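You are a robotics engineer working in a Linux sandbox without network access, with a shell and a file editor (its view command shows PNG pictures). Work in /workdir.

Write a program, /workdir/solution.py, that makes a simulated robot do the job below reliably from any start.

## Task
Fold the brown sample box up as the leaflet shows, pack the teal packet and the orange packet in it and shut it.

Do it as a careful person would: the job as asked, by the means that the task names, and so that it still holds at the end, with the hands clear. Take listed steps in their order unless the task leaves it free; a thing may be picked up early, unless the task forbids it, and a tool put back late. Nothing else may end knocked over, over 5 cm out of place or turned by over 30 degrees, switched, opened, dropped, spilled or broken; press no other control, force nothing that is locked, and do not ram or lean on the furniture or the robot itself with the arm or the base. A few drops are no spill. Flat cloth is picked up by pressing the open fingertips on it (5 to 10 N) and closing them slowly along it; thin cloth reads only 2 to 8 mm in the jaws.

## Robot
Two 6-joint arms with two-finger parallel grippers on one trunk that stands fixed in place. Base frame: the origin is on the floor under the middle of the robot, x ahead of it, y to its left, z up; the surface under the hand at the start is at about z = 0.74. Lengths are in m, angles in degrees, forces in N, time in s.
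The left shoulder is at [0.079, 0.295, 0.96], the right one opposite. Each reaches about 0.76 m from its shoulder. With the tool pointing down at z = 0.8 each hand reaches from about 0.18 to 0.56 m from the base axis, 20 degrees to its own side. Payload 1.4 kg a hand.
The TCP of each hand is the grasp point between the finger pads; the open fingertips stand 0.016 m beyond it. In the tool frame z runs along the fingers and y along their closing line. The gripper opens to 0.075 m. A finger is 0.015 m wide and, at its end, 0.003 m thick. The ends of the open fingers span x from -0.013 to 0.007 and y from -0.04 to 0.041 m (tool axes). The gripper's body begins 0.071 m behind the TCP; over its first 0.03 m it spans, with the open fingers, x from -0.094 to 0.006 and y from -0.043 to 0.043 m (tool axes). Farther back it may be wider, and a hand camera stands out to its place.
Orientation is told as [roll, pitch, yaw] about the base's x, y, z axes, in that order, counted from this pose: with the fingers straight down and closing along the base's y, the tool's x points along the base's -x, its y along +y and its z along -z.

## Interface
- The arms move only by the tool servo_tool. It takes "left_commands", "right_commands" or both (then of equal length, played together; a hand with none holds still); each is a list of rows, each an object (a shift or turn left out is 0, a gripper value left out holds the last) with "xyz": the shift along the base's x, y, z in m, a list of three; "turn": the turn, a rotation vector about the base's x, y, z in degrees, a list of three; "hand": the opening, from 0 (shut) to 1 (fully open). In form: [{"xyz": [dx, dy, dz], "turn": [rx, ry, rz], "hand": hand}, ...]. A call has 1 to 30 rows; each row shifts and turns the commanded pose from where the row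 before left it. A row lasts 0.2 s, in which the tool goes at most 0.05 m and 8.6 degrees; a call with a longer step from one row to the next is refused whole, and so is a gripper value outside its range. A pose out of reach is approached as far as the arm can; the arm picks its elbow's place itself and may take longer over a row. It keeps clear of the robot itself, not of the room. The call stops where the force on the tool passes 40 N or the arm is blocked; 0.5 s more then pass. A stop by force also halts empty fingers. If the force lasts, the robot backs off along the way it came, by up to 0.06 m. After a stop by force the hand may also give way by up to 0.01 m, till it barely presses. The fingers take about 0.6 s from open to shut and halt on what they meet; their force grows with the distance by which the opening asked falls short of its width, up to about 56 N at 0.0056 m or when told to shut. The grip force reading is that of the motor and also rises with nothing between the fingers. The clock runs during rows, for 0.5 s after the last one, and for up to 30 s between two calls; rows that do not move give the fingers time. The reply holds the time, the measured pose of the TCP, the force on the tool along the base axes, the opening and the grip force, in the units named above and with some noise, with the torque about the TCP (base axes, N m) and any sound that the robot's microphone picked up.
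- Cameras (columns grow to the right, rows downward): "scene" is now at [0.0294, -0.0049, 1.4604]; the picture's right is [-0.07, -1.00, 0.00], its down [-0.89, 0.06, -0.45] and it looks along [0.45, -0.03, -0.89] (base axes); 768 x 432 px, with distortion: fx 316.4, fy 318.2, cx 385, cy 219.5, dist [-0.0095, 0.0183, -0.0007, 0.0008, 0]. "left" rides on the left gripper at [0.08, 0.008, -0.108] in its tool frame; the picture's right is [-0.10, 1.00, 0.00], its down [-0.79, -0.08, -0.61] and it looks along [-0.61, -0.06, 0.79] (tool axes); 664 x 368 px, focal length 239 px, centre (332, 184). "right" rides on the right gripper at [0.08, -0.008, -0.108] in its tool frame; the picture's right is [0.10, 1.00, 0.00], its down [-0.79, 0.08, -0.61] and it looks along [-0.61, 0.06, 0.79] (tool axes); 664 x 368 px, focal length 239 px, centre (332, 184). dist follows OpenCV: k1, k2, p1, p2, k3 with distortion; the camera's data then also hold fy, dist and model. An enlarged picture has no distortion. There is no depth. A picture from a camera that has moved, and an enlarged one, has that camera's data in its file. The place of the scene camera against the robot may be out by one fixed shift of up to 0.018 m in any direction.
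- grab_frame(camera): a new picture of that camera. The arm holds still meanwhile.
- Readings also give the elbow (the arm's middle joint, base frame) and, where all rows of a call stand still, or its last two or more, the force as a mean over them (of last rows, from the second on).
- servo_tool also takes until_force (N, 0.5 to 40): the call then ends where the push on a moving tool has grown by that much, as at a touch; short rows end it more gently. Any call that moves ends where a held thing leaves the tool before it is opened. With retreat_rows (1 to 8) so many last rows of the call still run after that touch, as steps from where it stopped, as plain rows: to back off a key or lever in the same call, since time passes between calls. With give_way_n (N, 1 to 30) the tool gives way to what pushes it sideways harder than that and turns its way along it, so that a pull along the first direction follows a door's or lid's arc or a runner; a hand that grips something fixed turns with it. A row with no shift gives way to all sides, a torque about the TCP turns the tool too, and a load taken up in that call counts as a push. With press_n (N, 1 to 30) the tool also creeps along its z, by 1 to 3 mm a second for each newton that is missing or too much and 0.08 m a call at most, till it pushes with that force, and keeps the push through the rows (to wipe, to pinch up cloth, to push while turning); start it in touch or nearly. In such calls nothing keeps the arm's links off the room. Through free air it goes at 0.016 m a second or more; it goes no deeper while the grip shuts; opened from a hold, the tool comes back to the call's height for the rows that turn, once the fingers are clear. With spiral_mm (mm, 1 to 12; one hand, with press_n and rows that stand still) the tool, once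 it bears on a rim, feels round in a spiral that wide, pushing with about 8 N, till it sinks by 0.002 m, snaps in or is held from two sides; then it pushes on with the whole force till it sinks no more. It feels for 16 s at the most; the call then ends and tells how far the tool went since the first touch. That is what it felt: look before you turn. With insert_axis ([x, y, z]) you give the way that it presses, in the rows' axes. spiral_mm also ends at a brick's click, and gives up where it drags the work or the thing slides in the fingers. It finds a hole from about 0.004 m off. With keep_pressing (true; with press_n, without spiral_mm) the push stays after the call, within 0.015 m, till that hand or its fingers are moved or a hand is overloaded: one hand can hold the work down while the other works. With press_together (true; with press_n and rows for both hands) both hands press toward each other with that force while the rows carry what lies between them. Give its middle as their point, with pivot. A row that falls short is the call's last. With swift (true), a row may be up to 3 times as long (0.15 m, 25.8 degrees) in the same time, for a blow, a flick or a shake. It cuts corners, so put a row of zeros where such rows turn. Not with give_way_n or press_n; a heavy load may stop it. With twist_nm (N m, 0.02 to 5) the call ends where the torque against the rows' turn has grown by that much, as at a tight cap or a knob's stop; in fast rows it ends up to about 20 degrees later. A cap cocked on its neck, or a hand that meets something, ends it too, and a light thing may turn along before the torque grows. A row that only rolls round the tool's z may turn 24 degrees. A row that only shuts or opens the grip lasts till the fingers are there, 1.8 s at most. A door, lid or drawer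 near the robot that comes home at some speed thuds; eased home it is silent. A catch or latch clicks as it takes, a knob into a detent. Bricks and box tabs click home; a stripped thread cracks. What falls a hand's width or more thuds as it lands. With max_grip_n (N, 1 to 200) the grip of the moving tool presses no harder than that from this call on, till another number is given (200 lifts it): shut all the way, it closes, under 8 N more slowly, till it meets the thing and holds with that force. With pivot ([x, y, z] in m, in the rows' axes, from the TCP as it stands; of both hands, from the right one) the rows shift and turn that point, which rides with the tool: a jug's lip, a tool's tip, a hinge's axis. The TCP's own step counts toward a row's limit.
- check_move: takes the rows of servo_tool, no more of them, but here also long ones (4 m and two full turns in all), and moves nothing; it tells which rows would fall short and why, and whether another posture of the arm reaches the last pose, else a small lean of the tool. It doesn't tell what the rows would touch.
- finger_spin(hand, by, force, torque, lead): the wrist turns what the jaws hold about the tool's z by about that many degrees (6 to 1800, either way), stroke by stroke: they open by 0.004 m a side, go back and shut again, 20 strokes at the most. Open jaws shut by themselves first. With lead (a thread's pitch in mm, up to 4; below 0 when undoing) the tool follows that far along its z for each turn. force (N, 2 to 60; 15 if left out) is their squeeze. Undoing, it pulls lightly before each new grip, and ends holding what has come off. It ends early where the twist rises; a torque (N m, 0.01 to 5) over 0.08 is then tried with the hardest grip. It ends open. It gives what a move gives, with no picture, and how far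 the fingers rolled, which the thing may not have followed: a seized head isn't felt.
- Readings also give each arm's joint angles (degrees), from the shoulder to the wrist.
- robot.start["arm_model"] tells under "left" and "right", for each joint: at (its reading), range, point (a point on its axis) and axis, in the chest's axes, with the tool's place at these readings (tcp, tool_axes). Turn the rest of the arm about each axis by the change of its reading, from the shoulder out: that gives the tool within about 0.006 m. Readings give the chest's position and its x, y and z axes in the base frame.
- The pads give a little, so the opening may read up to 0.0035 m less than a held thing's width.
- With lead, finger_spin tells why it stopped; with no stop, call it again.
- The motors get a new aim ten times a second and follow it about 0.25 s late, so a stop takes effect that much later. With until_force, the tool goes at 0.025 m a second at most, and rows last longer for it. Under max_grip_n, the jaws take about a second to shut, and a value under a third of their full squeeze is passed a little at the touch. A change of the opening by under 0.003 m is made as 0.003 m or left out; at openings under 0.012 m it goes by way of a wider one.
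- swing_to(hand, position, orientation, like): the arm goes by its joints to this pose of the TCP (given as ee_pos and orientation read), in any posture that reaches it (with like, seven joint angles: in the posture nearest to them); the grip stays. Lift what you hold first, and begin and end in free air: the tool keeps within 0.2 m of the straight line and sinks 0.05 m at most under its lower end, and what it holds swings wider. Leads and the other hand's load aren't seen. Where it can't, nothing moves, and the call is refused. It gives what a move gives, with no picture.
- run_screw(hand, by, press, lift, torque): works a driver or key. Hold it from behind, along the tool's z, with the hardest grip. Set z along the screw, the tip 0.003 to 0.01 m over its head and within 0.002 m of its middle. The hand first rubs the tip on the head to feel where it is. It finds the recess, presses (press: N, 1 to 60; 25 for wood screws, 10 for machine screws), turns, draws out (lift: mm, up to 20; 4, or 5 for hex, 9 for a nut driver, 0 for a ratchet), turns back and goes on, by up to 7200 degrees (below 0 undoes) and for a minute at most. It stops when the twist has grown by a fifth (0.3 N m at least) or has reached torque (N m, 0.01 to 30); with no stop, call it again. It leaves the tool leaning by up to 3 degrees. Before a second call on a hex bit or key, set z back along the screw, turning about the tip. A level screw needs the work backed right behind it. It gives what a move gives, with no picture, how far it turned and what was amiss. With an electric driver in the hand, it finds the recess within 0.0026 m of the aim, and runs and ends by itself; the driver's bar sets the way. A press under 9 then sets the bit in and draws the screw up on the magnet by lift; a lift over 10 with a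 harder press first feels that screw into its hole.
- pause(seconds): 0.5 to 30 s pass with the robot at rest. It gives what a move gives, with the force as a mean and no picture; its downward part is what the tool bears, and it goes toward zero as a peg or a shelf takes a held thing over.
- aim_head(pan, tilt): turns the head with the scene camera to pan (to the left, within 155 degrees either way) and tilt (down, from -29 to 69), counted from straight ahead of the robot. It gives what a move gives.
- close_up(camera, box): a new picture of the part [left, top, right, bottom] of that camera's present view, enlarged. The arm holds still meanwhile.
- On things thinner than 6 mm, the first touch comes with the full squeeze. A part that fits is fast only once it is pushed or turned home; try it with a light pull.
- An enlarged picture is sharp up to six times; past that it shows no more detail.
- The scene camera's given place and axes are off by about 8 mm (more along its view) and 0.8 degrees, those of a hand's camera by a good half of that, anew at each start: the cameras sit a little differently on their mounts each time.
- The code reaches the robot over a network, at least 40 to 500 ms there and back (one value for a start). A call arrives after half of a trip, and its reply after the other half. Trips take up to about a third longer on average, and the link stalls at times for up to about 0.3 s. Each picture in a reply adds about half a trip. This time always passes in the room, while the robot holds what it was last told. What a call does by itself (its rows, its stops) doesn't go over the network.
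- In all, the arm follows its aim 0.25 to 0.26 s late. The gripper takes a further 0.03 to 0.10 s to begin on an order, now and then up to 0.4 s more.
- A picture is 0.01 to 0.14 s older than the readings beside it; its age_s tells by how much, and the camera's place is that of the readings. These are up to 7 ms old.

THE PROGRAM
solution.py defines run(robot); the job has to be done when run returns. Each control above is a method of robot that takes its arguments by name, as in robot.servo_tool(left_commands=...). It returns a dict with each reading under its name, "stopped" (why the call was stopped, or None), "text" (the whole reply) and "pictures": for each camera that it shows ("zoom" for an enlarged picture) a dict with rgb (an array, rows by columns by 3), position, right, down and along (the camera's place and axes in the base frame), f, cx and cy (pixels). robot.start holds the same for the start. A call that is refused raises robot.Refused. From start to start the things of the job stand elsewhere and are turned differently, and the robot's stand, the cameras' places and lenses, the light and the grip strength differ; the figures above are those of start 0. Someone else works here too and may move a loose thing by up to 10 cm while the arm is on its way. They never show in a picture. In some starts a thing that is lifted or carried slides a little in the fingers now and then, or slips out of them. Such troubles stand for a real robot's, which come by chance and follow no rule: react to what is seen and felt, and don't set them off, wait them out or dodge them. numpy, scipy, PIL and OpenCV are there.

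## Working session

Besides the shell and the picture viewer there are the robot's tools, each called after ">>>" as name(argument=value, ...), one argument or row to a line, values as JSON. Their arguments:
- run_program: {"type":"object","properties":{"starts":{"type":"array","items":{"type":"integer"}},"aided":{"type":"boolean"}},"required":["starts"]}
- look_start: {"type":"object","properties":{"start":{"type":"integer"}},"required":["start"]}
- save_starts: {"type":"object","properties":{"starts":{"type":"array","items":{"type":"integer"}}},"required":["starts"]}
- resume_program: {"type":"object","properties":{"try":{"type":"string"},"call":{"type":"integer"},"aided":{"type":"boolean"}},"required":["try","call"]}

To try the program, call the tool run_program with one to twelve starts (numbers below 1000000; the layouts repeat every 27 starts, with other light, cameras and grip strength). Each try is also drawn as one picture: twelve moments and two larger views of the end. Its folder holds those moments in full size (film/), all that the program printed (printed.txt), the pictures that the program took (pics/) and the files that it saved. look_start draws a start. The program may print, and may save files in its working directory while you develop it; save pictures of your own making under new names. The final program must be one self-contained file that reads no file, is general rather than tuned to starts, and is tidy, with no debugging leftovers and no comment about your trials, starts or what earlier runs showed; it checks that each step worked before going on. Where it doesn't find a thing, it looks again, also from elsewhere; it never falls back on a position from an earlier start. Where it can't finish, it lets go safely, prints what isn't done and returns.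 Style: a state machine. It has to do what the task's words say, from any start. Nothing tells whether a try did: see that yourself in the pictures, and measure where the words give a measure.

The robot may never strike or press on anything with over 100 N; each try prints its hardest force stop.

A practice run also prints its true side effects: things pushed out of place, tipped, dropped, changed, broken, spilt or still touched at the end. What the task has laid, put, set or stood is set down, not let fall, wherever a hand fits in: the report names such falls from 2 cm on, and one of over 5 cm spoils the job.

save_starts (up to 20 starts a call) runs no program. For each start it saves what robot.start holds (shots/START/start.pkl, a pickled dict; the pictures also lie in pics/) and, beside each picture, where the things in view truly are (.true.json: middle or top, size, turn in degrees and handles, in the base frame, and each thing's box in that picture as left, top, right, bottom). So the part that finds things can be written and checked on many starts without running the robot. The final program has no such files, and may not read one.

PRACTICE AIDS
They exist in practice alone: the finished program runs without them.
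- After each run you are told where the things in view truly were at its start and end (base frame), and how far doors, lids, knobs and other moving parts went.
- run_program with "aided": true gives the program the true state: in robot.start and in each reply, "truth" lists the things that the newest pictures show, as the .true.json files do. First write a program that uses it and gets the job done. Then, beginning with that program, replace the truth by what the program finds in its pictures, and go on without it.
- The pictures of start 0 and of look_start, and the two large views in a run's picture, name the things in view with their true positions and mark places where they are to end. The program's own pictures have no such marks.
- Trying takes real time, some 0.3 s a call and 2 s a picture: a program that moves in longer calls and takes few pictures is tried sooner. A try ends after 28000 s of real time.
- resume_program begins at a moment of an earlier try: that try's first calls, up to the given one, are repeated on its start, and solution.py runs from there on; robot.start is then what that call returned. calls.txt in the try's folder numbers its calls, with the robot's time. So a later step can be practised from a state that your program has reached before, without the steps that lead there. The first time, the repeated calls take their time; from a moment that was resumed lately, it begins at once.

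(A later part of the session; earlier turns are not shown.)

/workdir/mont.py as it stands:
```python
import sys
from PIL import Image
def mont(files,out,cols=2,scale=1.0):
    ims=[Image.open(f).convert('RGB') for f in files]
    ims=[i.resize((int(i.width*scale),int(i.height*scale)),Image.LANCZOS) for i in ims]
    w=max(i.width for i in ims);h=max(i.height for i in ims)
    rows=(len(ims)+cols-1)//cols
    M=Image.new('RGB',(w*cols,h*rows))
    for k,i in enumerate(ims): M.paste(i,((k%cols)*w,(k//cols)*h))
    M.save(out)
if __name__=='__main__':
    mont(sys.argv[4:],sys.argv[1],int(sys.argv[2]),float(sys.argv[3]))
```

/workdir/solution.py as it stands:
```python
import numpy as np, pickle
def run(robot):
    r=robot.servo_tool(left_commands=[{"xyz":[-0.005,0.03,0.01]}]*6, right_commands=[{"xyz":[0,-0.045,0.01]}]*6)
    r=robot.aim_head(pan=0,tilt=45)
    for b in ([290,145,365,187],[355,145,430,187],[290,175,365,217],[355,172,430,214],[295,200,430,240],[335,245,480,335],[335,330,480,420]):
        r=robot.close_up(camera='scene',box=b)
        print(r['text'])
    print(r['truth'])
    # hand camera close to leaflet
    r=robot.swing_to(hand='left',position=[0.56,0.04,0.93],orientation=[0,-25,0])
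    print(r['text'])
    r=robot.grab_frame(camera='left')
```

View /workdir/pics/m.png

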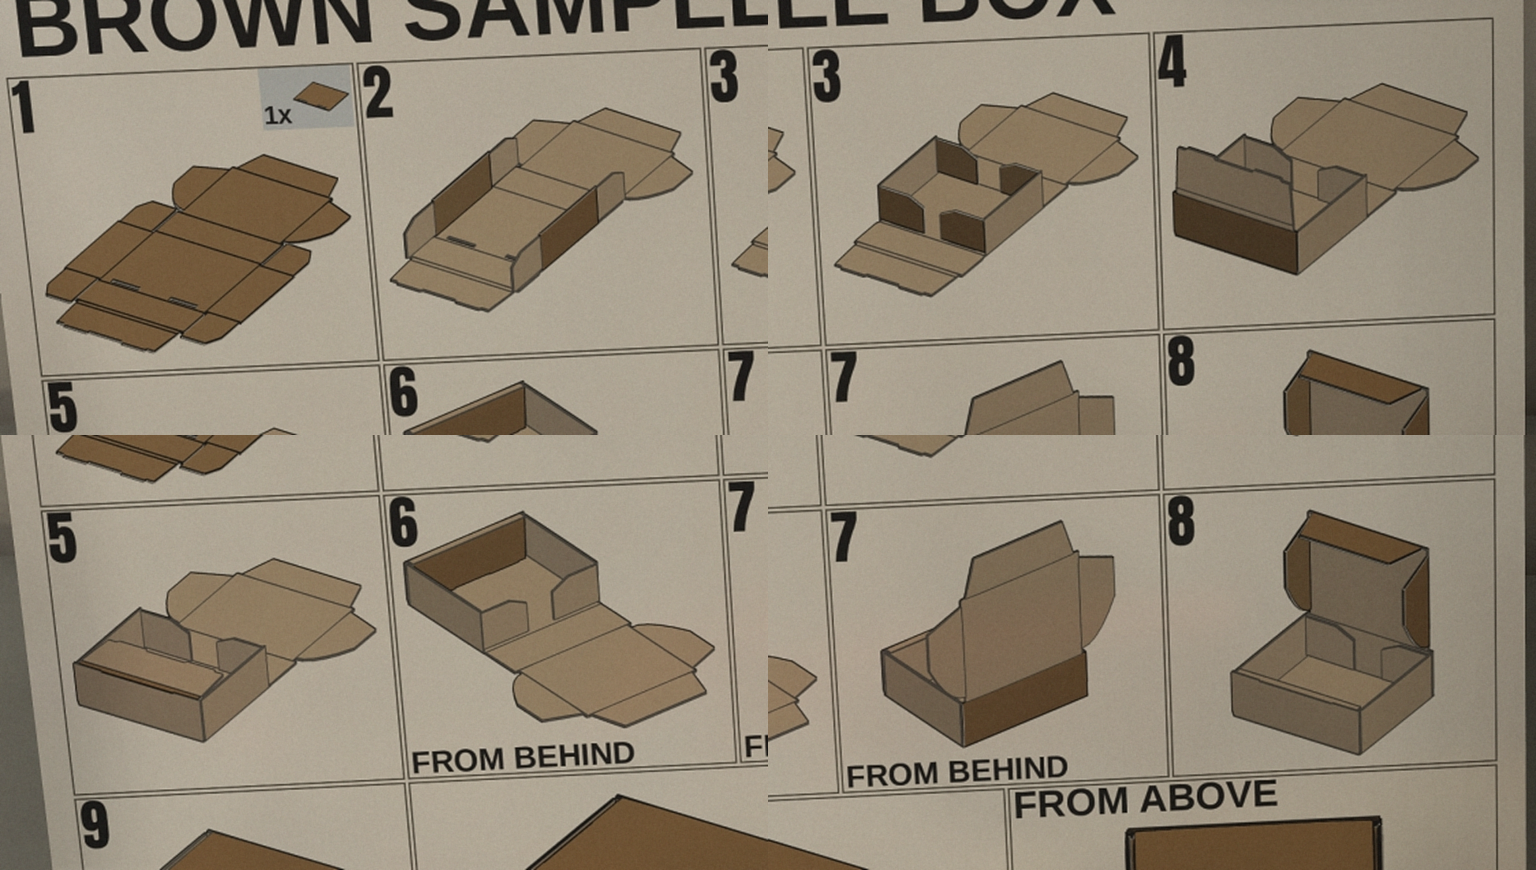

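View /workdir/pics/m2.png

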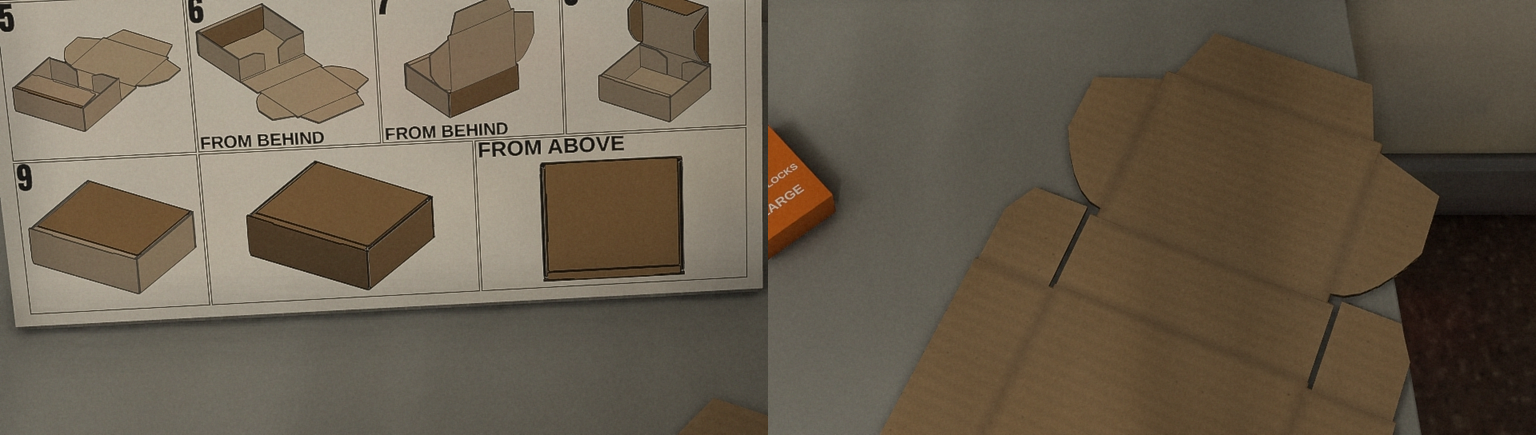

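```bash
cd /workdir; ls shots/0 shots/0/pics; python3 mont.py pics/m.png 3 0.8 $(for i in 1 2 3 4 5 6 7 8 9 10 11 12; do echo shots/$i/pics/000_scene.png; done); python3 - <<'E'
import json,pickle,glob
for i in range(14):
    s=pickle.load(open(f'shots/{i}/start.pkl','rb'))
    seen={}
    for c in ('scene','left','right'):
        t=json.load(open(f'shots/{i}/pics/000_{c}.true.json'))
        if isinstance(t,dict): t=t.get('things',t)
        for o in t: seen[o['name']]=o
    print(i,s['left_ee_pos'],s['right_ee_pos'],s['chest position'],s['head pan, tilt'],s['pictures']['scene']['position'])
    for n,o in seen.items():
        if 'moves' not in o: print('   ',n,o.get('centre',o.get('top')),o.get('size'),o.get('yaw'))
E
```

```text
shots/0:
pics
start.pkl

shots/0/pics:
000_left.json
000_left.png
000_left.true.json
000_right.json
000_right.png
000_right.true.json
000_scene.json
000_scene.png
000_scene.true.json
0 [0.3835, 0.2074, 0.9521] [0.3282, -0.0749, 0.9519] [0.0001, 0.0, 0.9599] [-3.7, 63.3] [ 0.0294 -0.0049  1.4604]
    brown sample box [0.386, -0.034, 0.741] [0.143, 0.123, 0.003] -114.0
    teal packet [0.317, 0.179, 0.749] [0.048, 0.075, 0.018] -1.0
    brown sample box inside [0.388, -0.035, 0.743] [0.116, 0.086] -114.0
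    orange packet [0.532, 0.175, 0.749] [0.048, 0.075, 0.018] -48.0
    spool of white cord [0.45, 0.31, 0.763] [0.046, 0.046, 0.046] 180.0
1 [0.342, 0.1955, 0.9521] [0.3167, -0.1048, 0.9524] [0.0003, 0.0, 0.9599] [5.7, 57.1] [0.039  0.0084 1.4692]
    brown sample box [0.345, -0.058, 0.741] [0.143, 0.123, 0.003] -70.0
    teal packet [0.31, 0.196, 0.749] [0.048, 0.075, 0.018] 116.0
    brown sample box inside [0.346, -0.057, 0.743] [0.116, 0.086] -70.0
    orange packet [0.488, 0.175, 0.749] [0.048, 0.075, 0.018] -108.0
    spool of white cord [0.4, 0.26, 0.763] [0.046, 0.046, 0.046] 180.0
2 [0.3251, 0.0882, 0.9542] [0.2785, -0.5729, 0.9548] [0.0, 0.0, 0.9601] [-7.8, 67.1] [ 0.0224 -0.0095  1.4555]
    brown sample box [0.452, -0.204, 0.741] [0.143, 0.123, 0.003] -88.0
    teal packet [0.411, 0.045, 0.749] [0.048, 0.075, 0.018] -56.0
    brown sample box inside [0.453, -0.204, 0.743] [0.116, 0.086] -88.0
    orange packet [0.56, -0.015, 0.749] [0.048, 0.075, 0.018] 22.0
    spool of white cord [0.55, 0.16, 0.763] [0.046, 0.046, 0.046] 180.0
3 [0.3185, 0.1023, 0.9532] [0.3615, -0.1594, 0.9524] [0.0001, -0.0, 0.96] [-9.9, 57.5] [ 0.0375 -0.0146  1.4685]
    brown sample box [0.485, -0.128, 0.741] [0.143, 0.123, 0.003] -106.0
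    teal packet [0.51, 0.064, 0.749] [0.048, 0.075, 0.018] 50.0
    brown sample box inside [0.487, -0.128, 0.743] [0.116, 0.086] -106.0
    orange packet [0.336, 0.138, 0.749] [0.048, 0.075, 0.018] 67.0
    spool of white cord [0.5, 0.21, 0.763] [0.046, 0.046, 0.046] 180.0
4 [0.259, 0.4657, 0.9943] [0.3147, -0.1103, 0.9537] [-0.0, 0.0, 0.96] [15.0, 65.0] [0.0243 0.0187 1.4581]
    brown sample box [0.395, -0.08, 0.741] [0.143, 0.123, 0.003] 65.0
    teal packet [0.339, 0.148, 0.749] [0.048, 0.075, 0.018] -72.0
    brown sample box inside [0.393, -0.079, 0.743] [0.116, 0.086] 65.0
    orange packet [0.447, 0.124, 0.749] [0.048, 0.075, 0.018] -124.0
5 [0.3066, 0.1315, 1.0163] [0.309, -0.1256, 0.9523] [-0.0002, -0.0002, 0.9601] [5.2, 60.2] [0.0343 0.0073 1.4646]
    brown sample box [0.483, -0.129, 0.741] [0.143, 0.123, 0.003] -102.0
    teal packet [0.351, 0.112, 0.749] [0.048, 0.075, 0.018] 103.0
    brown sample box inside [0.484, -0.13, 0.743] [0.116, 0.086] -102.0
    orange packet [0.535, 0.099, 0.749] [0.048, 0.075, 0.018] 63.0
    spool of white cord [0.5, 0.21, 0.763] [0.046, 0.046, 0.046] 180.0
6 [0.287, 0.1681, 0.9822] [0.2845, -0.4288, 0.9928] [0.0, -0.0001, 0.9602] [4.6, 59.8] [0.0349 0.0065 1.4652]
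    brown sample box [0.412, -0.032, 0.741] [0.143, 0.123, 0.003] -70.0
    teal packet [0.331, 0.267, 0.749] [0.048, 0.075, 0.018] -104.0
    brown sample box inside [0.414, -0.031, 0.743] [0.116, 0.086] -70.0
    orange packet [0.592, 0.178, 0.749] [0.048, 0.075, 0.018] -112.0
    spool of white cord [0.5, 0.31, 0.763] [0.046, 0.046, 0.046] 180.0
7 [0.3498, 0.1764, 0.9528] [0.3184, -0.5334, 0.9529] [0.0, 0.0001, 0.9599] [23.5, 53.0] [0.0377 0.0364 1.4754]
    brown sample box [0.444, -0.117, 0.741] [0.143, 0.123, 0.003] -79.0
    teal packet [0.347, 0.073, 0.749] [0.048, 0.075, 0.018] -172.0
    brown sample box inside [0.446, -0.117, 0.743] [0.116, 0.086] -79.0
    orange packet [0.627, 0.088, 0.749] [0.048, 0.075, 0.018] -152.0
    spool of white cord [0.5, 0.21, 0.763] [0.046, 0.046, 0.046] 180.0
    blue shorts [0.544, 0.48, 0.773] None None
8 [0.3368, 0.2086, 0.9516] [0.2685, -0.0566, 0.952] [0.0001, -0.0, 0.9601] [24.3, 66.8] [0.0175 0.0287 1.456 ]
    brown sample box [0.347, -0.004, 0.741] [0.143, 0.123, 0.003] -75.0
    teal packet [0.409, 0.184, 0.749] [0.048, 0.075, 0.018] 95.0
    brown sample box inside [0.349, -0.003, 0.743] [0.116, 0.086] -75.0
    orange packet [0.279, 0.216, 0.749] [0.048, 0.075, 0.018] -132.0
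    spool of white cord [0.4, 0.31, 0.763] [0.046, 0.046, 0.046] 180.0
9 [0.3355, 0.2132, 0.9879] [0.2927, -0.4195, 0.9904] [-0.0001, -0.0002, 0.96] [30.4, 68.8] [0.0112 0.0335 1.4537]
    brown sample box [0.372, -0.024, 0.741] [0.143, 0.123, 0.003] -61.0
    teal packet [0.271, 0.181, 0.749] [0.048, 0.075, 0.018] -42.0
    brown sample box inside [0.373, -0.023, 0.743] [0.116, 0.086] -61.0
    orange packet [0.385, 0.163, 0.749] [0.048, 0.075, 0.018] 124.0
    spool of white cord [0.45, 0.26, 0.763] [0.046, 0.046, 0.046] 180.0
10 [0.2903, 0.1692, 1.022] [0.3083, -0.13, 0.9525] [-0.0001, -0.0001, 0.9602] [3.9, 62.3] [0.0311 0.0052 1.4617]
    brown sample box [0.393, -0.089, 0.741] [0.143, 0.123, 0.003] -123.0
    teal packet [0.322, 0.123, 0.749] [0.048, 0.075, 0.018] 130.0
    brown sample box inside [0.394, -0.089, 0.743] [0.116, 0.086] -123.0
    orange packet [0.487, 0.155, 0.749] [0.048, 0.075, 0.018] 6.0
11 [0.2584, 0.4677, 0.9854] [0.299, -0.1486, 0.9867] [0.0001, 0.0001, 0.96] [-11.6, 62.4] [ 0.0294 -0.0156  1.4616]
    brown sample box [0.458, -0.091, 0.741] [0.143, 0.123, 0.003] -76.0
    teal packet [0.525, 0.123, 0.749] [0.048, 0.075, 0.018] 29.0
    brown sample box inside [0.46, -0.091, 0.743] [0.116, 0.086] -76.0
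    orange packet [0.68, 0.1, 0.749] [0.048, 0.075, 0.018] -12.0
    blue shorts [0.594, 0.48, 0.773] None None
12 [0.2718, 0.5798, 0.9542] [0.3207, -0.0883, 0.9526] [-0.0, 0.0001, 0.9601] [-0.5, 59.1] [ 3.6300e-02 -8.0000e-04  1.4661e+00]
    brown sample box [0.467, 0.011, 0.741] [0.143, 0.123, 0.003] -119.0
    teal packet [0.465, 0.335, 0.749] [0.048, 0.075, 0.018] 57.0
    brown sample box inside [0.469, 0.01, 0.743] [0.116, 0.086] -119.0
    orange packet [0.561, 0.182, 0.749] [0.048, 0.075, 0.018] 117.0
13 [0.2396, 0.488, 0.9896] [0.3248, -0.0809, 0.9522] [0.0, -0.0, 0.9599] [34.4, 54.2] [0.0279 0.0506 1.4736]
    brown sample box [0.469, -0.024, 0.741] [0.143, 0.123, 0.003] -106.0
    teal packet [0.388, 0.238, 0.749] [0.048, 0.075, 0.018] 107.0
    brown sample box inside [0.471, -0.025, 0.743] [0.116, 0.086] -106.0
    orange packet [0.502, 0.136, 0.749] [0.048, 0.075, 0.018] 89.0
    blue shorts [0.494, 0.58, 0.773] None None
    spool of white cord [0.45, 0.31, 0.763] [0.046, 0.046, 0.046] 180.0
```

View /workdir/pics/m.png

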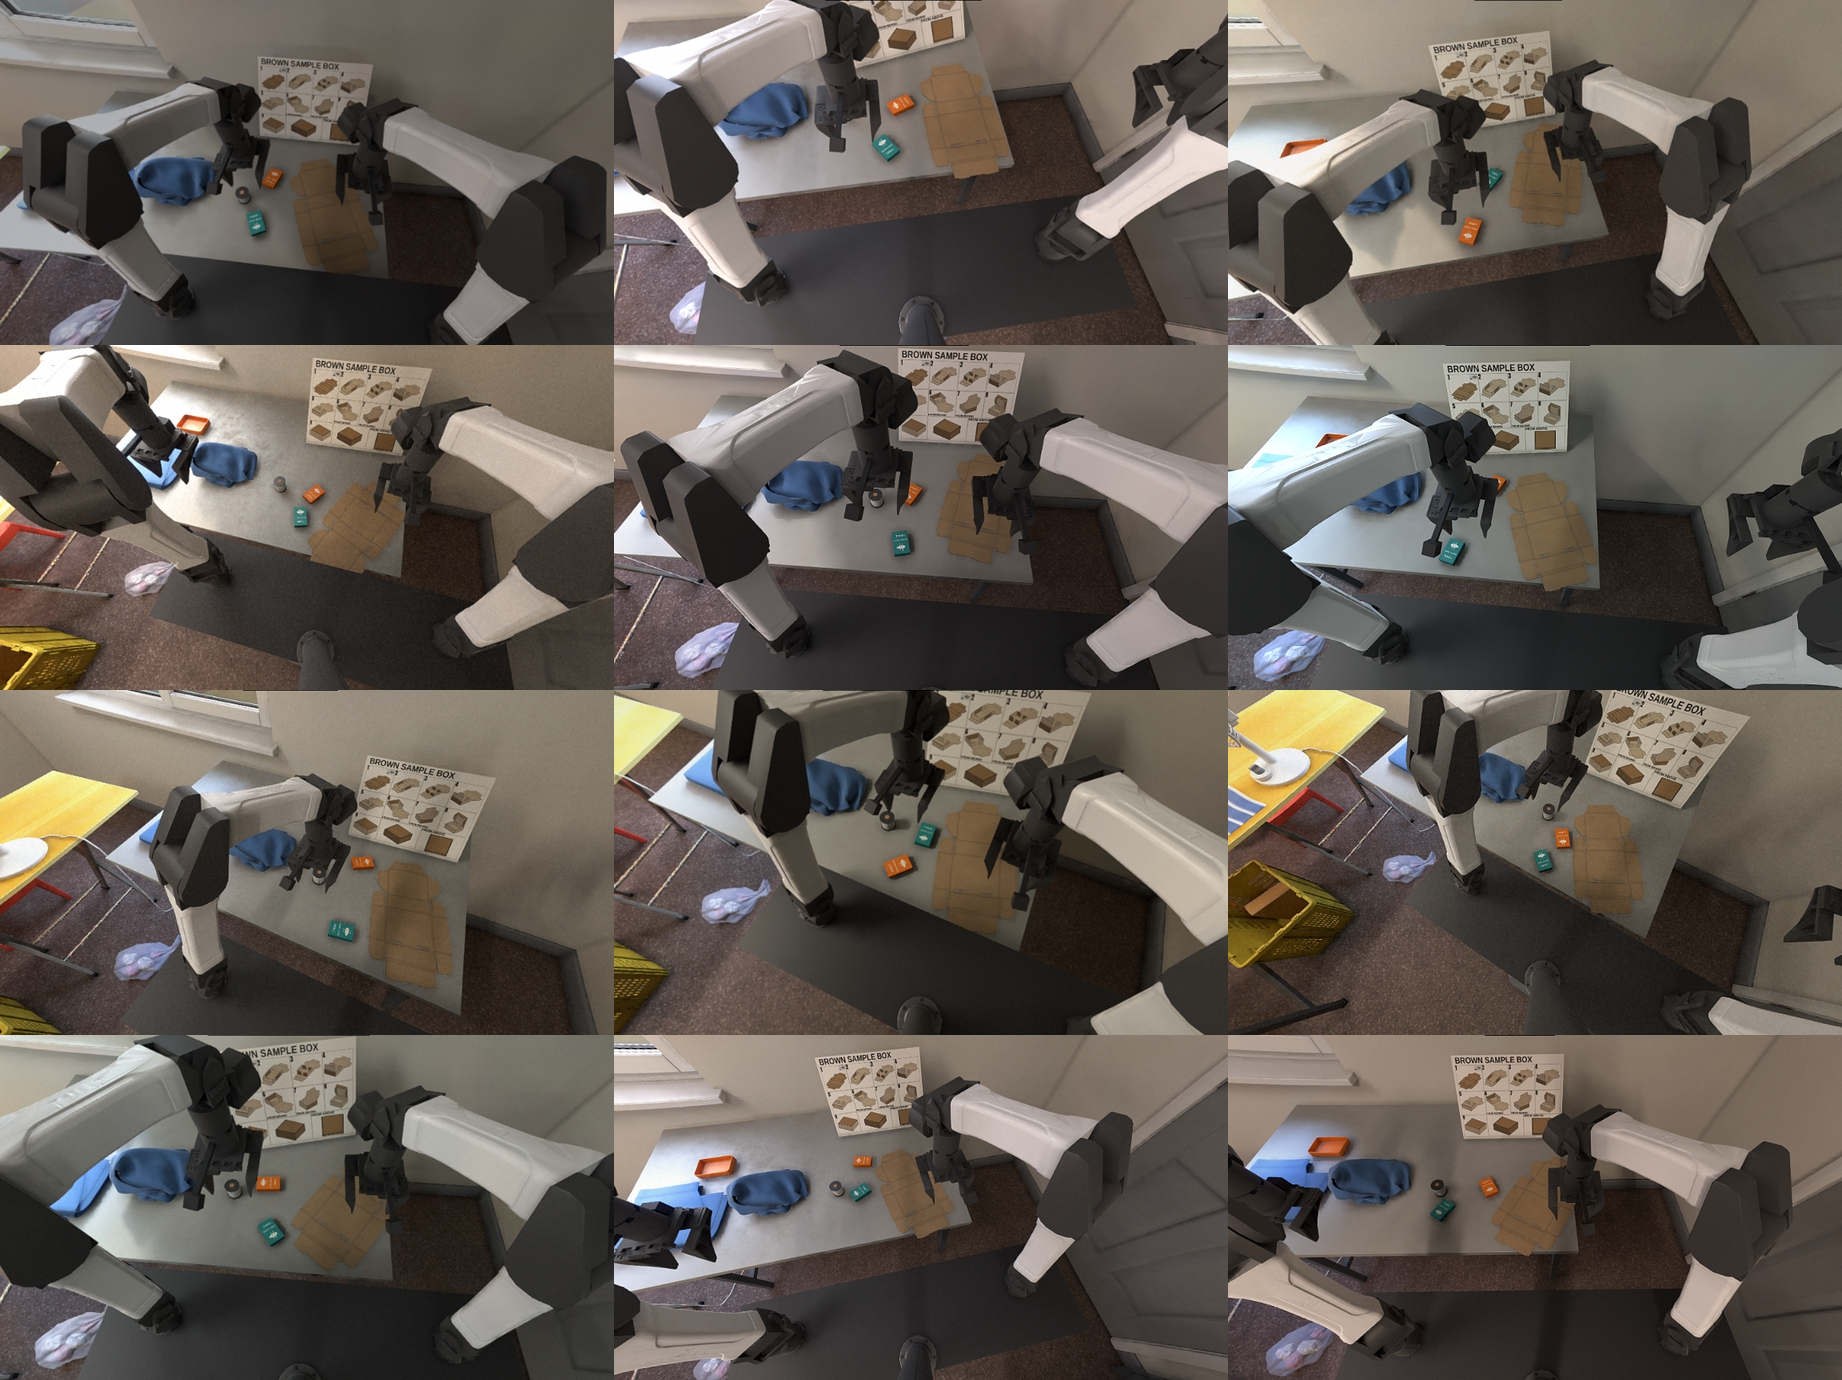

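View /workdir/runs/003_start0/pics/010_zoom.png

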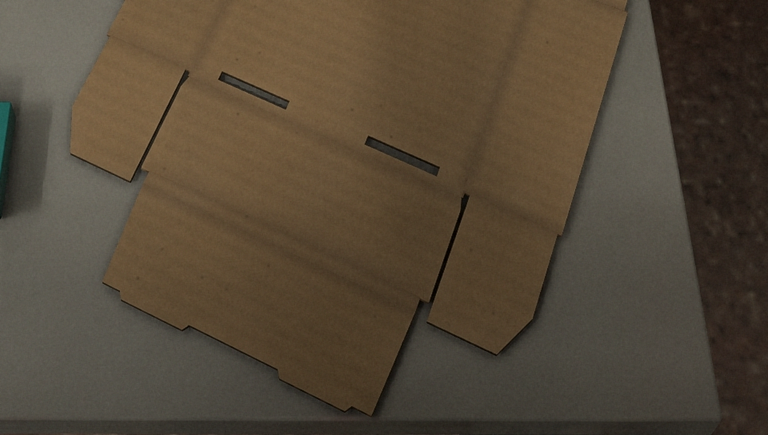

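```bash
cd /workdir; pip list 2>/dev/null | head -40; python3 - <<'E'
import pickle,numpy as np
np.set_printoptions(precision=4,suppress=True)
for i in (0,2,4,7):
    s=pickle.load(open(f'shots/{i}/start.pkl','rb'))
    for h in ('left','right'):
        m=s['arm_model'][h]
        P=np.array(m['point']);A=np.array(m['axis']);q=m['at']
        tcp=np.array(m['tcp']);T=np.array(m['tool_axes']).T
        # wrist centre
        W=P[6]+A[6]*((P[5]-P[6])@A[6])
        print(i,h,q,'r2',np.linalg.norm((P[1]-P[0])[:2]),'L1',np.linalg.norm(P[3]-P[1]),'L2',np.linalg.norm(P[4]-P[3]),'L3',np.linalg.norm(W-P[4]),'W in tool',T.T@(W-tcp))
        e=np.cross(A[1],[0,0,1])
        ang=lambda v:np.degrees(np.arctan2(v[2],v@e))
        print('   a1',ang(P[3]-P[1]),ang(P[3]-P[1])+q[1],'a2',ang(P[4]-P[3]),ang(P[4]-P[3])+q[1]+q[3],'a3',ang(W-P[4]),ang(W-P[4])+q[1]+q[3]+q[4],'ax6',ang(A[5]*(1 if h=='left' else -1))+q[1]+q[3]+q[4], (W-P[4])@A[1],(W-P[4])@A[5])
print(s['pictures']['scene'].keys(), s['pictures']['left'].keys())
E
python3 - <<'E'
import json,numpy as np,collections
acc=collections.defaultdict(list)
for i in range(14):
    seen={}
    for c in ('scene','left','right'):
        t=json.load(open(f'/workdir/shots/{i}/pics/000_{c}.true.json'))
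        if isinstance(t,dict): t=t.get('things',t)
        for o in t: seen[o['name']]=o
    b=seen['brown sample box'];c=np.array(b['centre']);y=np.radians(b['yaw'])
    R=np.array([[np.cos(y),np.sin(y),0],[-np.sin(y),np.cos(y),0],[0,0,1]])
    for n,o in seen.items():
        if 'moves' in o:
            acc[n].append(np.r_[R@(o['pivot']-c),R@(o['centre']-c),R@(o.get('handles',[c])[0]-c)])
for n,v in acc.items(): print(n,len(v),(np.mean(v,0)*1000).round(1))
print(t[0])
E
```

```text
0 left [14.09, 23.23, 0.0, 82.75, 73.34, 89.91, 13.94] r2 0.02000924786192625 L1 0.26399971590893806 L2 0.25218517006358643 L3 0.0739751328954394 W in tool [-0.044  -0.0001 -0.1662]
   a1 66.77168242180036 90.00168242180037 a2 -2.227095878872525 103.75290412112747 a3 -89.27100238509644 90.04899761490357 ax6 180.0018549079539 -1.6278413270210743e-05 6.0866729219380365e-05
0 right [36.06, 24.45, 0.0, 80.95, 73.75, 90.58, 35.94] r2 0.0200419559923676 L1 0.26396111456045945 L2 0.2522079300894403 L3 0.07399867287315842 W in tool [-0.0441 -0.     -0.1663]
   a1 65.55449259000872 90.00449259000872 a2 -1.6358309373510465 103.76416906264896 a3 -89.08536663738451 90.0646333626155 ax6 179.9979677397509 -1.6066651431989008e-05 -8.601207051877921e-05
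2 left [34.61, 22.04, 0.0, 83.94, 73.19, 90.45, 34.56] r2 0.019972981750354633 L1 0.26399827650952573 L2 0.2522241859933341 L3 0.07397606301241899 W in tool [-0.044   0.     -0.1662]
   a1 67.95710165507738 89.99710165507739 a2 -2.226801559660029 103.75319844033997 a3 -89.17456682743938 89.99543317256061 ax6 180.0008168125339 7.927479160198955e-05 -6.894352334418111e-06
2 right [-45.87, 22.82, 0.0, 82.76, 73.36, 90.52, -45.67] r2 0.019942417105255843 L1 0.2639712673758263 L2 0.25231004736236723 L3 0.07393927115176667 W in tool [-0.0439 -0.     -0.1663]
   a1 67.1753408939644 89.9953408939644 a2 -1.8170493211987178 103.76295067880129 a3 -88.96540528013897 89.97459471986105 ax6 179.9943494150251 -7.726544854842322e-05 2.5394310492719054e-05
4 left [-33.77, 4.43, 0.0, 96.79, 78.37, 91.07, -33.4] r2 0.01996922632452244 L1 0.26399039755263826 L2 0.25227703026633236 L3 0.07398256035822114 W in tool [-0.044  -0.     -0.1663]
   a1 85.56539069664512 89.99539069664513 a2 2.544622960810143 103.76462296081014 a3 -89.63497013865324 89.95502986134677 ax6 179.99682645609815 5.907174500148704e-05 -5.392779885204312e-05
4 right [32.09, 17.37, 0.0, 90.42, 71.36, 89.23, 31.9] r2 0.01994918544703016 L1 0.26404895379455684 L2 0.2522831147738588 L3 0.07399317146966333 W in tool [-0.044  -0.     -0.1663]
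   a1 72.62434669648073 89.99434669648073 a2 -4.045847219019863 103.74415278098014 a3 -89.18879267652252 89.96120732347748 ax6 179.9979641192503 -4.099749473040362e-05 4.750211450321034e-05
7 left [20.15, 19.2, 0.0, 88.33, 73.08, 89.69, 20.06] r2 0.02002623279601032 L1 0.2639824804792924 L2 0.2522501536173962 L3 0.07398798020790688 W in tool [-0.044  -0.     -0.1662]
   a1 70.8005524402593 90.0005524402593 a2 -3.7731813675513535 103.75681863244864 a3 -90.6367840723594 89.9732159276406 ax6 180.0026460699956 -3.617618206960508e-05 -3.7981308149632724e-05
7 right [-37.44, 23.69, 0.0, 81.94, 73.45, 90.46, -37.27] r2 0.019980490484470093 L1 0.2640400159066803 L2 0.25228915949758923 L3 0.0739506394510393 W in tool [-0.0439 -0.     -0.1663]
   a1 66.31558355270485 90.00558355270485 a2 -1.885320516195271 103.74467948380473 a3 -89.09158761085698 89.98841238914302 ax6 180.0082605904194 -1.5664526399062233e-05 2.5591917704982694e-05
dict_keys(['position', 'right', 'down', 'along', 'f', 'cx', 'cy', 'fy', 'dist', 'model', 'age_s', 'rgb']) dict_keys(['position', 'right', 'down', 'along', 'f', 'cx', 'cy', 'age_s', 'rgb'])
brown sample box right side 13 [71.5  0.2  0.  95.8  0.1  0.   0.   0.   0. ]
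brown sample box right front ear 13 [  96.3  -58.3    0.    95.6  -87.2    0.    91.5 -110.1    0. ]
brown sample box front wall 14 [  0.1 -61.5   0.    0.  -85.7   0.    0.    0.    0. ]
brown sample box wall top 14 [   0.2 -109.6    0.     0.2 -113.2    0.     0.     0.     0. ]
brown sample box right back ear 11 [ 96.2  58.3   0.   95.4  85.4   0.   91.1 105.7   0. ]
brown sample box inner wall 13 [ 1.000e-01 -1.165e+02  0.000e+00  1.000e-01 -1.402e+02  0.000e+00
  1.000e-01 -1.558e+02  0.000e+00]
brown sample box left front ear 14 [ -96.2  -58.3    0.   -95.4  -87.3    0.   -85.7 -110.2    0. ]
brown sample box back wall 14 [-0.  61.5  0.  -0.1 86.   0.   0.   0.   0. ]
brown sample box left side 14 [-71.5  -0.    0.  -95.6  -0.    0.    0.    0.    0. ]
brown sample box left back ear 14 [-96.1  58.2   0.  -95.6  85.1   0.  -85.9 105.6   0. ]
brown sample box right lid wing 5 [ 66.5 166.9   0.   84.2 169.5   0.   98.6 180.8   0. ]
brown sample box left lid wing 7 [-67.2 166.1   0.  -84.6 168.9   0.  -99.3 180.4   0. ]
brown sample box lid 7 [ -0.  109.6   0.    0.3 166.3   0.    0.    0.    0. ]
brown sample box lid flap 2 [ -0.7 222.7   0.   -0.3 242.3   0.   -0.7 254.9   0. ]
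{'name': 'brown sample box', 'centre': [0.469, -0.024, 0.741], 'size': [0.143, 0.123, 0.003], 'yaw': -106.0, 'tilt': 0, 'foot_top_z': [0.74, 0.743], 'box': [310, 120, 424, 206]}
```

```bash
mkdir -p /workdir/dev; cd /workdir/dev; cat > lib.py <<'E'
import numpy as np, cv2, pickle, json
from scipy.spatial.transform import Rotation as Rot
np.set_printoptions(precision=4,suppress=True,linewidth=200)
R0=np.diag([-1.,1,-1])
def rpy(r,p,y): return Rot.from_euler('xyz',[r,p,y],degrees=True).as_matrix()@R0
def to_rpy(R): return Rot.from_matrix(R@R0).as_euler('xyz',degrees=True)
def rot(axis,deg):
    a=np.array(axis,float); return Rot.from_rotvec(a/np.linalg.norm(a)*np.radians(deg)).as_matrix()
def unit(v):
    v=np.array(v,float); return v/np.linalg.norm(v)
def frame(z,x=None,y=None):
    z=unit(z)
    if x is not None:
        x=unit(np.array(x,float)-z*(z@np.array(x,float))); y=np.cross(z,x)
    else:
        y=unit(np.array(y,float)-z*(z@np.array(y,float))); x=np.cross(y,z)
    return np.column_stack([x,y,z])
LO=np.array([-148,-88,2,-88,-88,-118.]);HI=np.array([173,118,175,88,88,118.])
def ik(hand,p,R):
    """joint angles (azimuth, shoulder, elbow, wrist pitch, wrist side, roll); None when too far"""
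    W=np.array(p)+R@np.array([-.044,0,-.16625])-np.array([.06,.3 if hand=='left' else -.3,.96])
    az=np.arctan2(W[1],W[0]); e=np.array([np.cos(az),np.sin(az),0]); n=np.array([-e[1],e[0],0])
    z=R[:,2]; side=np.arcsin(np.clip(z@n,-1,1)); a3=np.arctan2(z[2],z@e)
    if a3>np.pi/2: a3-=2*np.pi
    r=W@e-.02-.074*np.cos(a3); h=W[2]-.074*np.sin(a3)
    d=np.hypot(r,h); L1,L2=.264,.25225
    if d>L1+L2: return None
    a1=np.arctan2(h,r)+np.arccos(np.clip((L1*L1+d*d-L2*L2)/(2*L1*d),-1,1))
    a2=np.arctan2(h-L1*np.sin(a1),r-L1*np.cos(a1))
    q2=90-np.degrees(a1); q4=103.755-q2-np.degrees(a2); q5=90-q2-q4-np.degrees(a3)
    x0=e*np.sin(a3)-np.array([0,0,1.])*np.cos(a3); y0=np.cross(z,x0)
    roll=np.degrees(np.arctan2(R[:,0]@y0,R[:,0]@x0))
    return np.array([np.degrees(az),q2,q4,q5,np.degrees(side),roll])
def margin(hand,p,R):
    q=ik(hand,p,R)
    if q is None: return -99
    return min((q-LO).min(),(HI-q).min(),q[2]-14)
class Bot:
    def __init__(s,robot,cmd=None):
        s.robot=robot; s.r=robot.start
        s.cmd={h:s.pose(h) for h in('left','right')}
        s.truth={}
        s.note(robot.start)
    def note(s,r):
        if 'left_ee_pos' in r: s.r=r
        for o in r.get('truth',[]): s.truth[o['name'].replace('brown sample box ','')]=o
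        return r
    def pose(s,h): return np.array(s.r[h+'_ee_pos']),rpy(*s.r[h+'_orientation'])
    def rows(s,h,path,v,w):
        p,R=s.cmd[h]; out=[]
        for wp in path:
            p1,R1=np.array(wp[0],float),(R if wp[1] is None else wp[1]); g=wp[2] if len(wp)>2 else None
            rv=Rot.from_matrix(R1@R.T).as_rotvec(degrees=True)
            n=max(1,int(np.ceil(max(np.linalg.norm(p1-p)/v,np.linalg.norm(rv)/w))))
            for k in range(n):
                row={'xyz':((p1-p)/n).tolist(),'turn':(rv/n).tolist()}
                if g is not None: row['hand']=g
                out.append(row)
            p,R=p1,R1
        s.cmd[h]=(p,R); return out
    def go(s,left=None,right=None,v=.03,w=7,**o):
        rows={h:s.rows(h,pa,v,w) for h,pa in(('left',left),('right',right)) if pa}
        n=max(map(len,rows.values()))
        for h in rows: rows[h]+=[{'xyz':[0,0,0]}]*(n-len(rows[h]))
        for k in range(0,n,30):
            r=s.note(s.robot.servo_tool(**{h+'_commands':x[k:k+30] for h,x in rows.items()},**o))
            if r['stopped']:
                print('STOPPED',r['stopped'])
                for h in rows: s.cmd[h]=s.pose(h)
                break
        return r
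    def show(s,tag,hands=('left','right')):
        for h in hands:
            p,R=s.pose(h);cp,cR=s.cmd[h]
            print(f"{tag} t={s.r['time_s']} {h[0]} p={p} err={((p-cp)*1000).round(1)} rerr={Rot.from_matrix(R@cR.T).as_rotvec(degrees=True).round(1)} F={s.r[h+'_contact_force']} w={s.r[h+'_gripper_width']} g={s.r[h+'_grip_force']}")
    def angles(s):
        b=s.truth.get('brown sample box',{})
        print('   box',b.get('centre'),b.get('yaw'),b.get('tilt'),{''.join(w[0] for w in n.split()):round(o['now']) for n,o in sorted(s.truth.items()) if 'now' in o})
    def pic(s,c): return s.note(s.robot.grab_frame(camera=c))['pictures'][c]
    def zoom(s,c,box): return s.note(s.robot.close_up(camera=c,box=[int(x) for x in box]))['pictures']['zoom']
def proj(pic,P):
    d=np.atleast_2d(P)-np.array(pic['position']);z=d@pic['along']
    return np.c_[pic['cx']+pic['f']*(d@pic['right'])/z,pic['cy']+pic.get('fy',pic['f'])*(d@pic['down'])/z]
E
python3 - <<'E'
from lib import *
for i in (0,2,4):
    s=pickle.load(open(f'../shots/{i}/start.pkl','rb'))
    for h in ('left','right'):
        print(h,s[h+'_joint angles'],ik(h,s[h+'_ee_pos'],rpy(*s[h+'_orientation'])).round(1))
E
cat > /workdir/dev/mk.sh <<'E'
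#!/bin/bash
cd /workdir/dev; cat lib.py "$@" | grep -v '^from lib import' > ../solution.py
E
chmod +x mk.sh
cat > e1.py <<'E'
from lib import *
def run(robot):
    b=Bot(robot)
    robot.aim_head(pan=0,tilt=60)
    # left hand looks sideways at the right hand
    b.go(left=[([.36,.16,.90],rpy(0,0,0))],right=[([.36,-.04,.90],rpy(0,0,0),0.)]); b.show('a')
    Rl=frame([0,-1,-.25],x=[0,0,1])
    print(ik('left',[.36,.12,.86],Rl))
    Rl=frame([0.25,-1,-.5],x=[-1,0,0]);print(ik('left',[.36,.12,.86],Rl))
    b.go(left=[([.36,.12,.88],Rl)]); b.show('b')
    b.pic('left'); b.pic('right')
    for z in (.80,.77,.76,.755,.75,.745,.74,.735,.73):
        b.go(right=[([.36,-.04,z],None)]); b.show('z%.3f'%z,['right'])
    b.pic('left'); b.pic('right'); b.pic('scene'); b.angles()
    b.go(right=[([.36,-.04,.73],None)]*3); b.show('hold',['right'])
    b.go(right=[([.36,-.04,.80],None)]); b.show('up',['right'])
    r=b.go(right=[([.36,-.04,.73],None)],until_force=4); b.show('uf',['right']); print(r['text'])
    b.go(right=[(b.cmd['right'][0]+[0,0,.05],None,1.)]); b.show('up',['right'])
    b.go(right=[(b.cmd['right'][0],None,1.)]*3); b.show('up',['right'])
    b.pic('left'); b.pic('right')
E
./mk.sh e1.py
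```

```text
left [14.1, 23.2, 0.0, 82.8, 73.3, 89.9, 13.9] [-14.1  23.3  82.7  73.4  -0.1 -13.9]
right [36.1, 24.5, 0.0, 81.0, 73.7, 90.6, 35.9] [36.1 24.5 81.  73.8 -0.6 36. ]
left [34.6, 22.0, 0.0, 83.9, 73.2, 90.5, 34.6] [-34.6  22.1  83.8  73.3   0.4 -34.5]
right [-45.9, 22.8, 0.0, 82.8, 73.4, 90.5, -45.7] [-45.9  22.8  82.8  73.3  -0.5 -45.7]
left [-33.8, 4.4, 0.0, 96.8, 78.4, 91.1, -33.4] [33.8  4.4 96.8 78.3  1.  33.4]
right [32.1, 17.4, 0.0, 90.4, 71.4, 89.2, 31.9] [32.1 17.4 90.4 71.4  0.8 31.9]
```

>>> run_program(
  starts=[0],
  aided=true,
)

```text
start 0: the program ran to its end; ended at 26 s after 24 calls; force stops 0; side effects: none; picture: runs/004_start0/film.png
truly, at the start (base frame, m): brown sample box middle [0.386, -0.034, 0.741], turned -114.0 degrees; teal packet middle [0.317, 0.179, 0.749], turned -1.0 degrees; brown sample box inside top [0.388, -0.035, 0.743], turned -114.0 degrees; orange packet middle [0.532, 0.175, 0.749], turned -48.0 degrees; brown sample box right side middle [0.348, -0.122, 0.741], turned to -0.0 degrees (shut 90.0, open 0.0); brown sample box right front ear middle [0.268, -0.086, 0.741], turned to -0.0 degrees (shut 90.0, open 0.0); spool of white cord middle [0.45, 0.31, 0.763], turned 180.0 degrees; brown sample box front wall middle [0.308, 0.0, 0.741], turned to -0.0 degrees (shut 90.0, open 0.0); brown sample box wall top middle [0.283, 0.011, 0.741], turned to -0.0 degrees (shut 90.0, open 0.0); brown sample box right back ear middle [0.426, -0.156, 0.741], turned to 0.0 degrees (shut 90.0, open 0.0); brown sample box inner wall middle [0.258, 0.022, 0.741], turned to 0.0 degrees (shut 90.0, open 0.0); brown sample box left front ear middle [0.345, 0.088, 0.741], turned to -0.0 degrees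 (shut 90.0, open 0.0); brown sample box back wall middle [0.465, -0.069, 0.741], turned to -0.0 degrees (shut 90.0, open 0.0); brown sample box left side middle [0.425, 0.053, 0.741], turned to -0.0 degrees (shut 90.0, open 0.0); brown sample box left back ear middle [0.503, 0.019, 0.741], turned to 0.0 degrees (shut 90.0, open 0.0); brown sample box right lid wing middle [0.507, -0.18, 0.741], turned to 0.0 degrees (shut 90.0, open 0.0)
truly, at the end (base frame, m): brown sample box middle [0.386, -0.034, 0.742], turned -114.0 degrees; teal packet middle [0.317, 0.179, 0.749], turned -1.0 degrees; brown sample box inside top [0.388, -0.035, 0.743], turned -114.0 degrees; orange packet middle [0.532, 0.175, 0.749], turned -48.0 degrees; brown sample box right side middle [0.348, -0.122, 0.742], turned to 0.0 degrees (shut 90.0, open 0.0); brown sample box front wall middle [0.308, 0.0, 0.742], turned to -0.0 degrees (shut 90.0, open 0.0); brown sample box right front ear middle [0.268, -0.086, 0.742], turned to -0.0 degrees (shut 90.0, open 0.0); brown sample box wall top middle [0.283, 0.011, 0.741], turned to -0.0 degrees (shut 90.0, open 0.0); brown sample box back wall middle [0.465, -0.069, 0.742], turned to 0.0 degrees (shut 90.0, open 0.0); brown sample box left front ear middle [0.345, 0.088, 0.742], turned to -0.0 degrees (shut 90.0, open 0.0); brown sample box left side middle [0.425, 0.053, 0.742], turned to 0.0 degrees (shut 90.0, open 0.0); brown sample box right back ear middle [0.426, -0.156, 0.742], turned to 0.0 degrees (shut 90.0, open 0.0); brown sample box inner wall middle [0.258, 0.022, 0.741], turned to -0.0 degrees (shut 90.0, open 0.0); brown sample box left back ear middle [0.503, 0.019, 0.742], turned to 0.0 degrees (shut 90.0, open 0.0);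 brown sample box lid middle [0.539, -0.101, 0.742], turned to -0.0 degrees (shut 90.0, open 0.0); brown sample box right lid wing middle [0.507, -0.18, 0.742], turned to 0.0 degrees (shut 90.0, open 0.0)
truly, parts that move: brown sample box right side turns from 90 (shut) to 0 (open) degrees: -0 at the start, -0 to -0 on the way, 0 at the end; brown sample box right front ear turns from 90 (shut) to 0 (open) degrees: -0 at the start, -0 to -0 on the way, -0 at the end; brown sample box front wall turns from 90 (shut) to 0 (open) degrees: -0 at the start, -0 to -0 on the way, -0 at the end; brown sample box wall top turns from 90 (shut) to 0 (open) degrees: -0 at the start, -0 to -0 on the way, -0 at the end; brown sample box right back ear turns from 90 (shut) to 0 (open) degrees: 0 at the start, 0 to 0 on the way, 0 at the end; brown sample box inner wall turns from 90 (shut) to 0 (open) degrees: 0 at the start, 0 to 0 on the way, -0 at the end; brown sample box left front ear turns from 90 (shut) to 0 (open) degrees: -0 at the start, -0 to -0 on the way, -0 at the end; brown sample box back wall turns from 90 (shut) to 0 (open) degrees: -0 at the start, -0 to -0 on the way, 0 at the end
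[-1.5, -0.7, 3.2] w=0.0 g=41.5
z0.750 t=12.5 r p=[ 0.3608 -0.039   0.759 ] err=[0.8 1.  9. ] rerr=[ 0.  -0.8  0.3] F=[3.0, 1.3, 3.5] w=0.0 g=41.5
z0.745 t=13.5 r p=[ 0.3607 -0.039   0.7584] err=[ 0.7  1.  13.4] rerr=[ 0.  -0.8  0.4] F=[-4.3, -2.3, 5.5] w=0.0 g=41.5
z0.740 t=14.6 r p=[ 0.361  -0.0392  0.758 ] err=[ 1.   0.8 18. ] rerr=[ 0.  -0.8  0.3] F=[-2.3, -2.5, 7.8] w=0.0 g=40.9
z0.735 t=15.6 r p=[ 0.3615 -0.0396  0.7577] err=[ 1.5  0.4 22.7] rerr=[ 0.  -0.8  0.2] F=[-4.7, -3.3, 10.3] w=0.0 g=41.3
z0.730 t=16.6 r p=[ 0.3617 -0.0399  0.7572] err=[ 1.7  0.1 27.2] rerr=[ 0.  -0.7  0.2] F=[-6.3, -5.2, 12.3] w=0.0 g=40.9
   box [0.386, -0.034, 0.741] -114.0 0 {'bw': 0, 'fw': 0, 'iw': 0, 'lbe': 0, 'lfe': 0, 'ls': 0, 'l': 0, 'rbe': 0, 'rfe': 0, 'rlw': 0, 'rs': 0, 'wt': 0}
hold t=19.4 r p=[ 0.3615 -0.0396  0.7574] err=[ 1.5  0.4 27.4] rerr=[ 0.  -0.7  0.2] F=[-4.9, -4.5, 11.9] w=0.0 g=41.6
up t=20.8 r p=[ 0.3588 -0.0431  0.7928] err=[-1.2 -3.1 -7.2] rerr=[-0.8  0.4  0.2] F=[-1.5, 0.3, -3.5] w=0.0 g=41.5
STOPPED stopped in row 1 (right hand): the force on the tool changed by as much as was asked; the commanded pose now lies on the row's line, as far along as the tool got
uf t=22.3 r p=[ 0.3604 -0.0415  0.792 ] err=[0. 0. 0.] rerr=[0. 0. 0.] F=[4.4, 3.4, -1.2] w=0.0 g=40.7
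time_s: 22.3
left_ee_pos: [0.3595, 0.1204, 0.8802]
left_orientation: [-63.7, -6.0, 11.2]
left_contact_force: [0.7, -0.3, -0.1]
left_ft_torque: [0.01, -0.02, -0.01]
left_gripper_width: 0.0749
left_grip_force: 0.1
left_joint angles: [4.9, 18.0, 0.0, 135.0, -6.7, 32.0, 31.4]
left_elbow: [0.1611, 0.2911, 1.2111]
right_ee_pos: [0.3604, -0.0415, 0.792]
right_orientation: [-0.4, -0.1, 0.2]
right_contact_force: [4.4, 3.4, -1.2]
right_ft_torque: [-0.11, -0.01, -0.01]
right_gripper_width: 0.0
right_grip_force: 40.7
right_joint angles: [37.1, 45.0, 0.0, 85.7, 49.5, 90.4, 36.8]
right_elbow: [0.2251, -0.1749, 1.1472]
right joints allow a turn about the tool's z of: [80.0, -160.0]
chest position: [0.0001, 0.0, 0.9599]
chest axes: [[1.0, 0.0, 0.0], [0.0, 1.0, 0.0], [0.0, 0.0, 1.0]]
head pan, tilt: [0.0, 59.9]
stopped in row 1 (right hand): the force on the tool changed by as much as was asked; the commanded pose now lies on the row's line, as far along as the tool got
up t=23.5 r p=[ 0.358  -0.0433  0.8298] err=[ -2.4  -1.8 -12.2] rerr=[-0.5  0.7  0. ] F=[-5.2, -4.0, -1.3] w=0.0749 g=0.1
up t=25.0 r p=[ 0.3582 -0.043   0.83  ] err=[ -2.2  -1.5 -12. ] rerr=[-0.4  0.6  0. ] F=[-1.4, -0.8, -2.9] w=0.0749 g=0.1
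```

```bash
cd /workdir; head -14 runs/004_start0/printed.txt; ls runs/004_start0/pics/*.png; python3 mont.py pics/m.png 2 1 $(ls runs/004_start0/pics/*.png | grep -v 000_)
```

```text
a t=2.7 l p=[0.3614 0.162  0.9036] err=[1.4 2.  3.6] rerr=[-0.3 -0.3 -0.1] F=[-4.3, 2.5, 1.2] w=0.0749 g=0.1
a t=2.7 r p=[ 0.3567 -0.0433  0.9046] err=[-3.3 -3.3  4.6] rerr=[-0.5 -0.2  0.4] F=[-6.1, -6.0, -1.5] w=0.0 g=41.0
[ -1.5356  40.1207 129.7586   4.0024 -75.8817 -96.3073]
[ -4.9013  22.4095 135.9816 -12.1757 -58.3245 -31.9462]
b t=5.5 l p=[0.36   0.1202 0.8811] err=[0.  0.2 1.1] rerr=[ 0.5 -0.6 -0.1] F=[-3.9, -2.2, 3.0] w=0.0749 g=0.1
b t=5.5 r p=[ 0.3568 -0.043   0.9046] err=[-3.2 -3.   4.6] rerr=[-0.4 -0.2  0.4] F=[-4.9, -4.2, -2.2] w=0.0 g=41.1
z0.800 t=8.2 r p=[ 0.3618 -0.0404  0.8063] err=[ 1.8 -0.4  6.3] rerr=[ 0.1 -0.9  0.2] F=[-3.7, -1.7, 2.4] w=0.0 g=41.0
z0.770 t=9.4 r p=[ 0.3621 -0.0386  0.7765] err=[2.1 1.4 6.5] rerr=[ 0.1 -1.   0.3] F=[0.7, 0.6, 2.6] w=0.0 g=41.0
z0.760 t=10.4 r p=[ 0.3624 -0.0393  0.768 ] err=[2.4 0.7 8. ] rerr=[ 0.1 -0.9  0.3] F=[-0.2, 0.8, 3.0] w=0.0 g=41.2
z0.755 t=11.5 r p=[ 0.3609 -0.0396  0.7623] err=[0.9 0.4 7.3] rerr=[ 0.  -0.8  0.3] F=[-1.5, -0.7, 3.2] w=0.0 g=41.5
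z0.750 t=12.5 r p=[ 0.3608 -0.039   0.759 ] err=[0.8 1.  9. ] rerr=[ 0.  -0.8  0.3] F=[3.0, 1.3, 3.5] w=0.0 g=41.5
z0.745 t=13.5 r p=[ 0.3607 -0.039   0.7584] err=[ 0.7  1.  13.4] rerr=[ 0.  -0.8  0.4] F=[-4.3, -2.3, 5.5] w=0.0 g=41.5
z0.740 t=14.6 r p=[ 0.361  -0.0392  0.758 ] err=[ 1.   0.8 18. ] rerr=[ 0.  -0.8  0.3] F=[-2.3, -2.5, 7.8] w=0.0 g=40.9
z0.735 t=15.6 r p=[ 0.3615 -0.0396  0.7577] err=[ 1.5  0.4 22.7] rerr=[ 0.  -0.8  0.2] F=[-4.7, -3.3, 10.3] w=0.0 g=41.3
runs/004_start0/pics/000_left.png
runs/004_start0/pics/000_right.png
runs/004_start0/pics/000_scene.png
runs/004_start0/pics/005_left.png
runs/004_start0/pics/006_right.png
runs/004_start0/pics/018_left.png
runs/004_start0/pics/019_right.png
runs/004_start0/pics/020_scene.png
runs/004_start0/pics/027_left.png
runs/004_start0/pics/028_right.png
```

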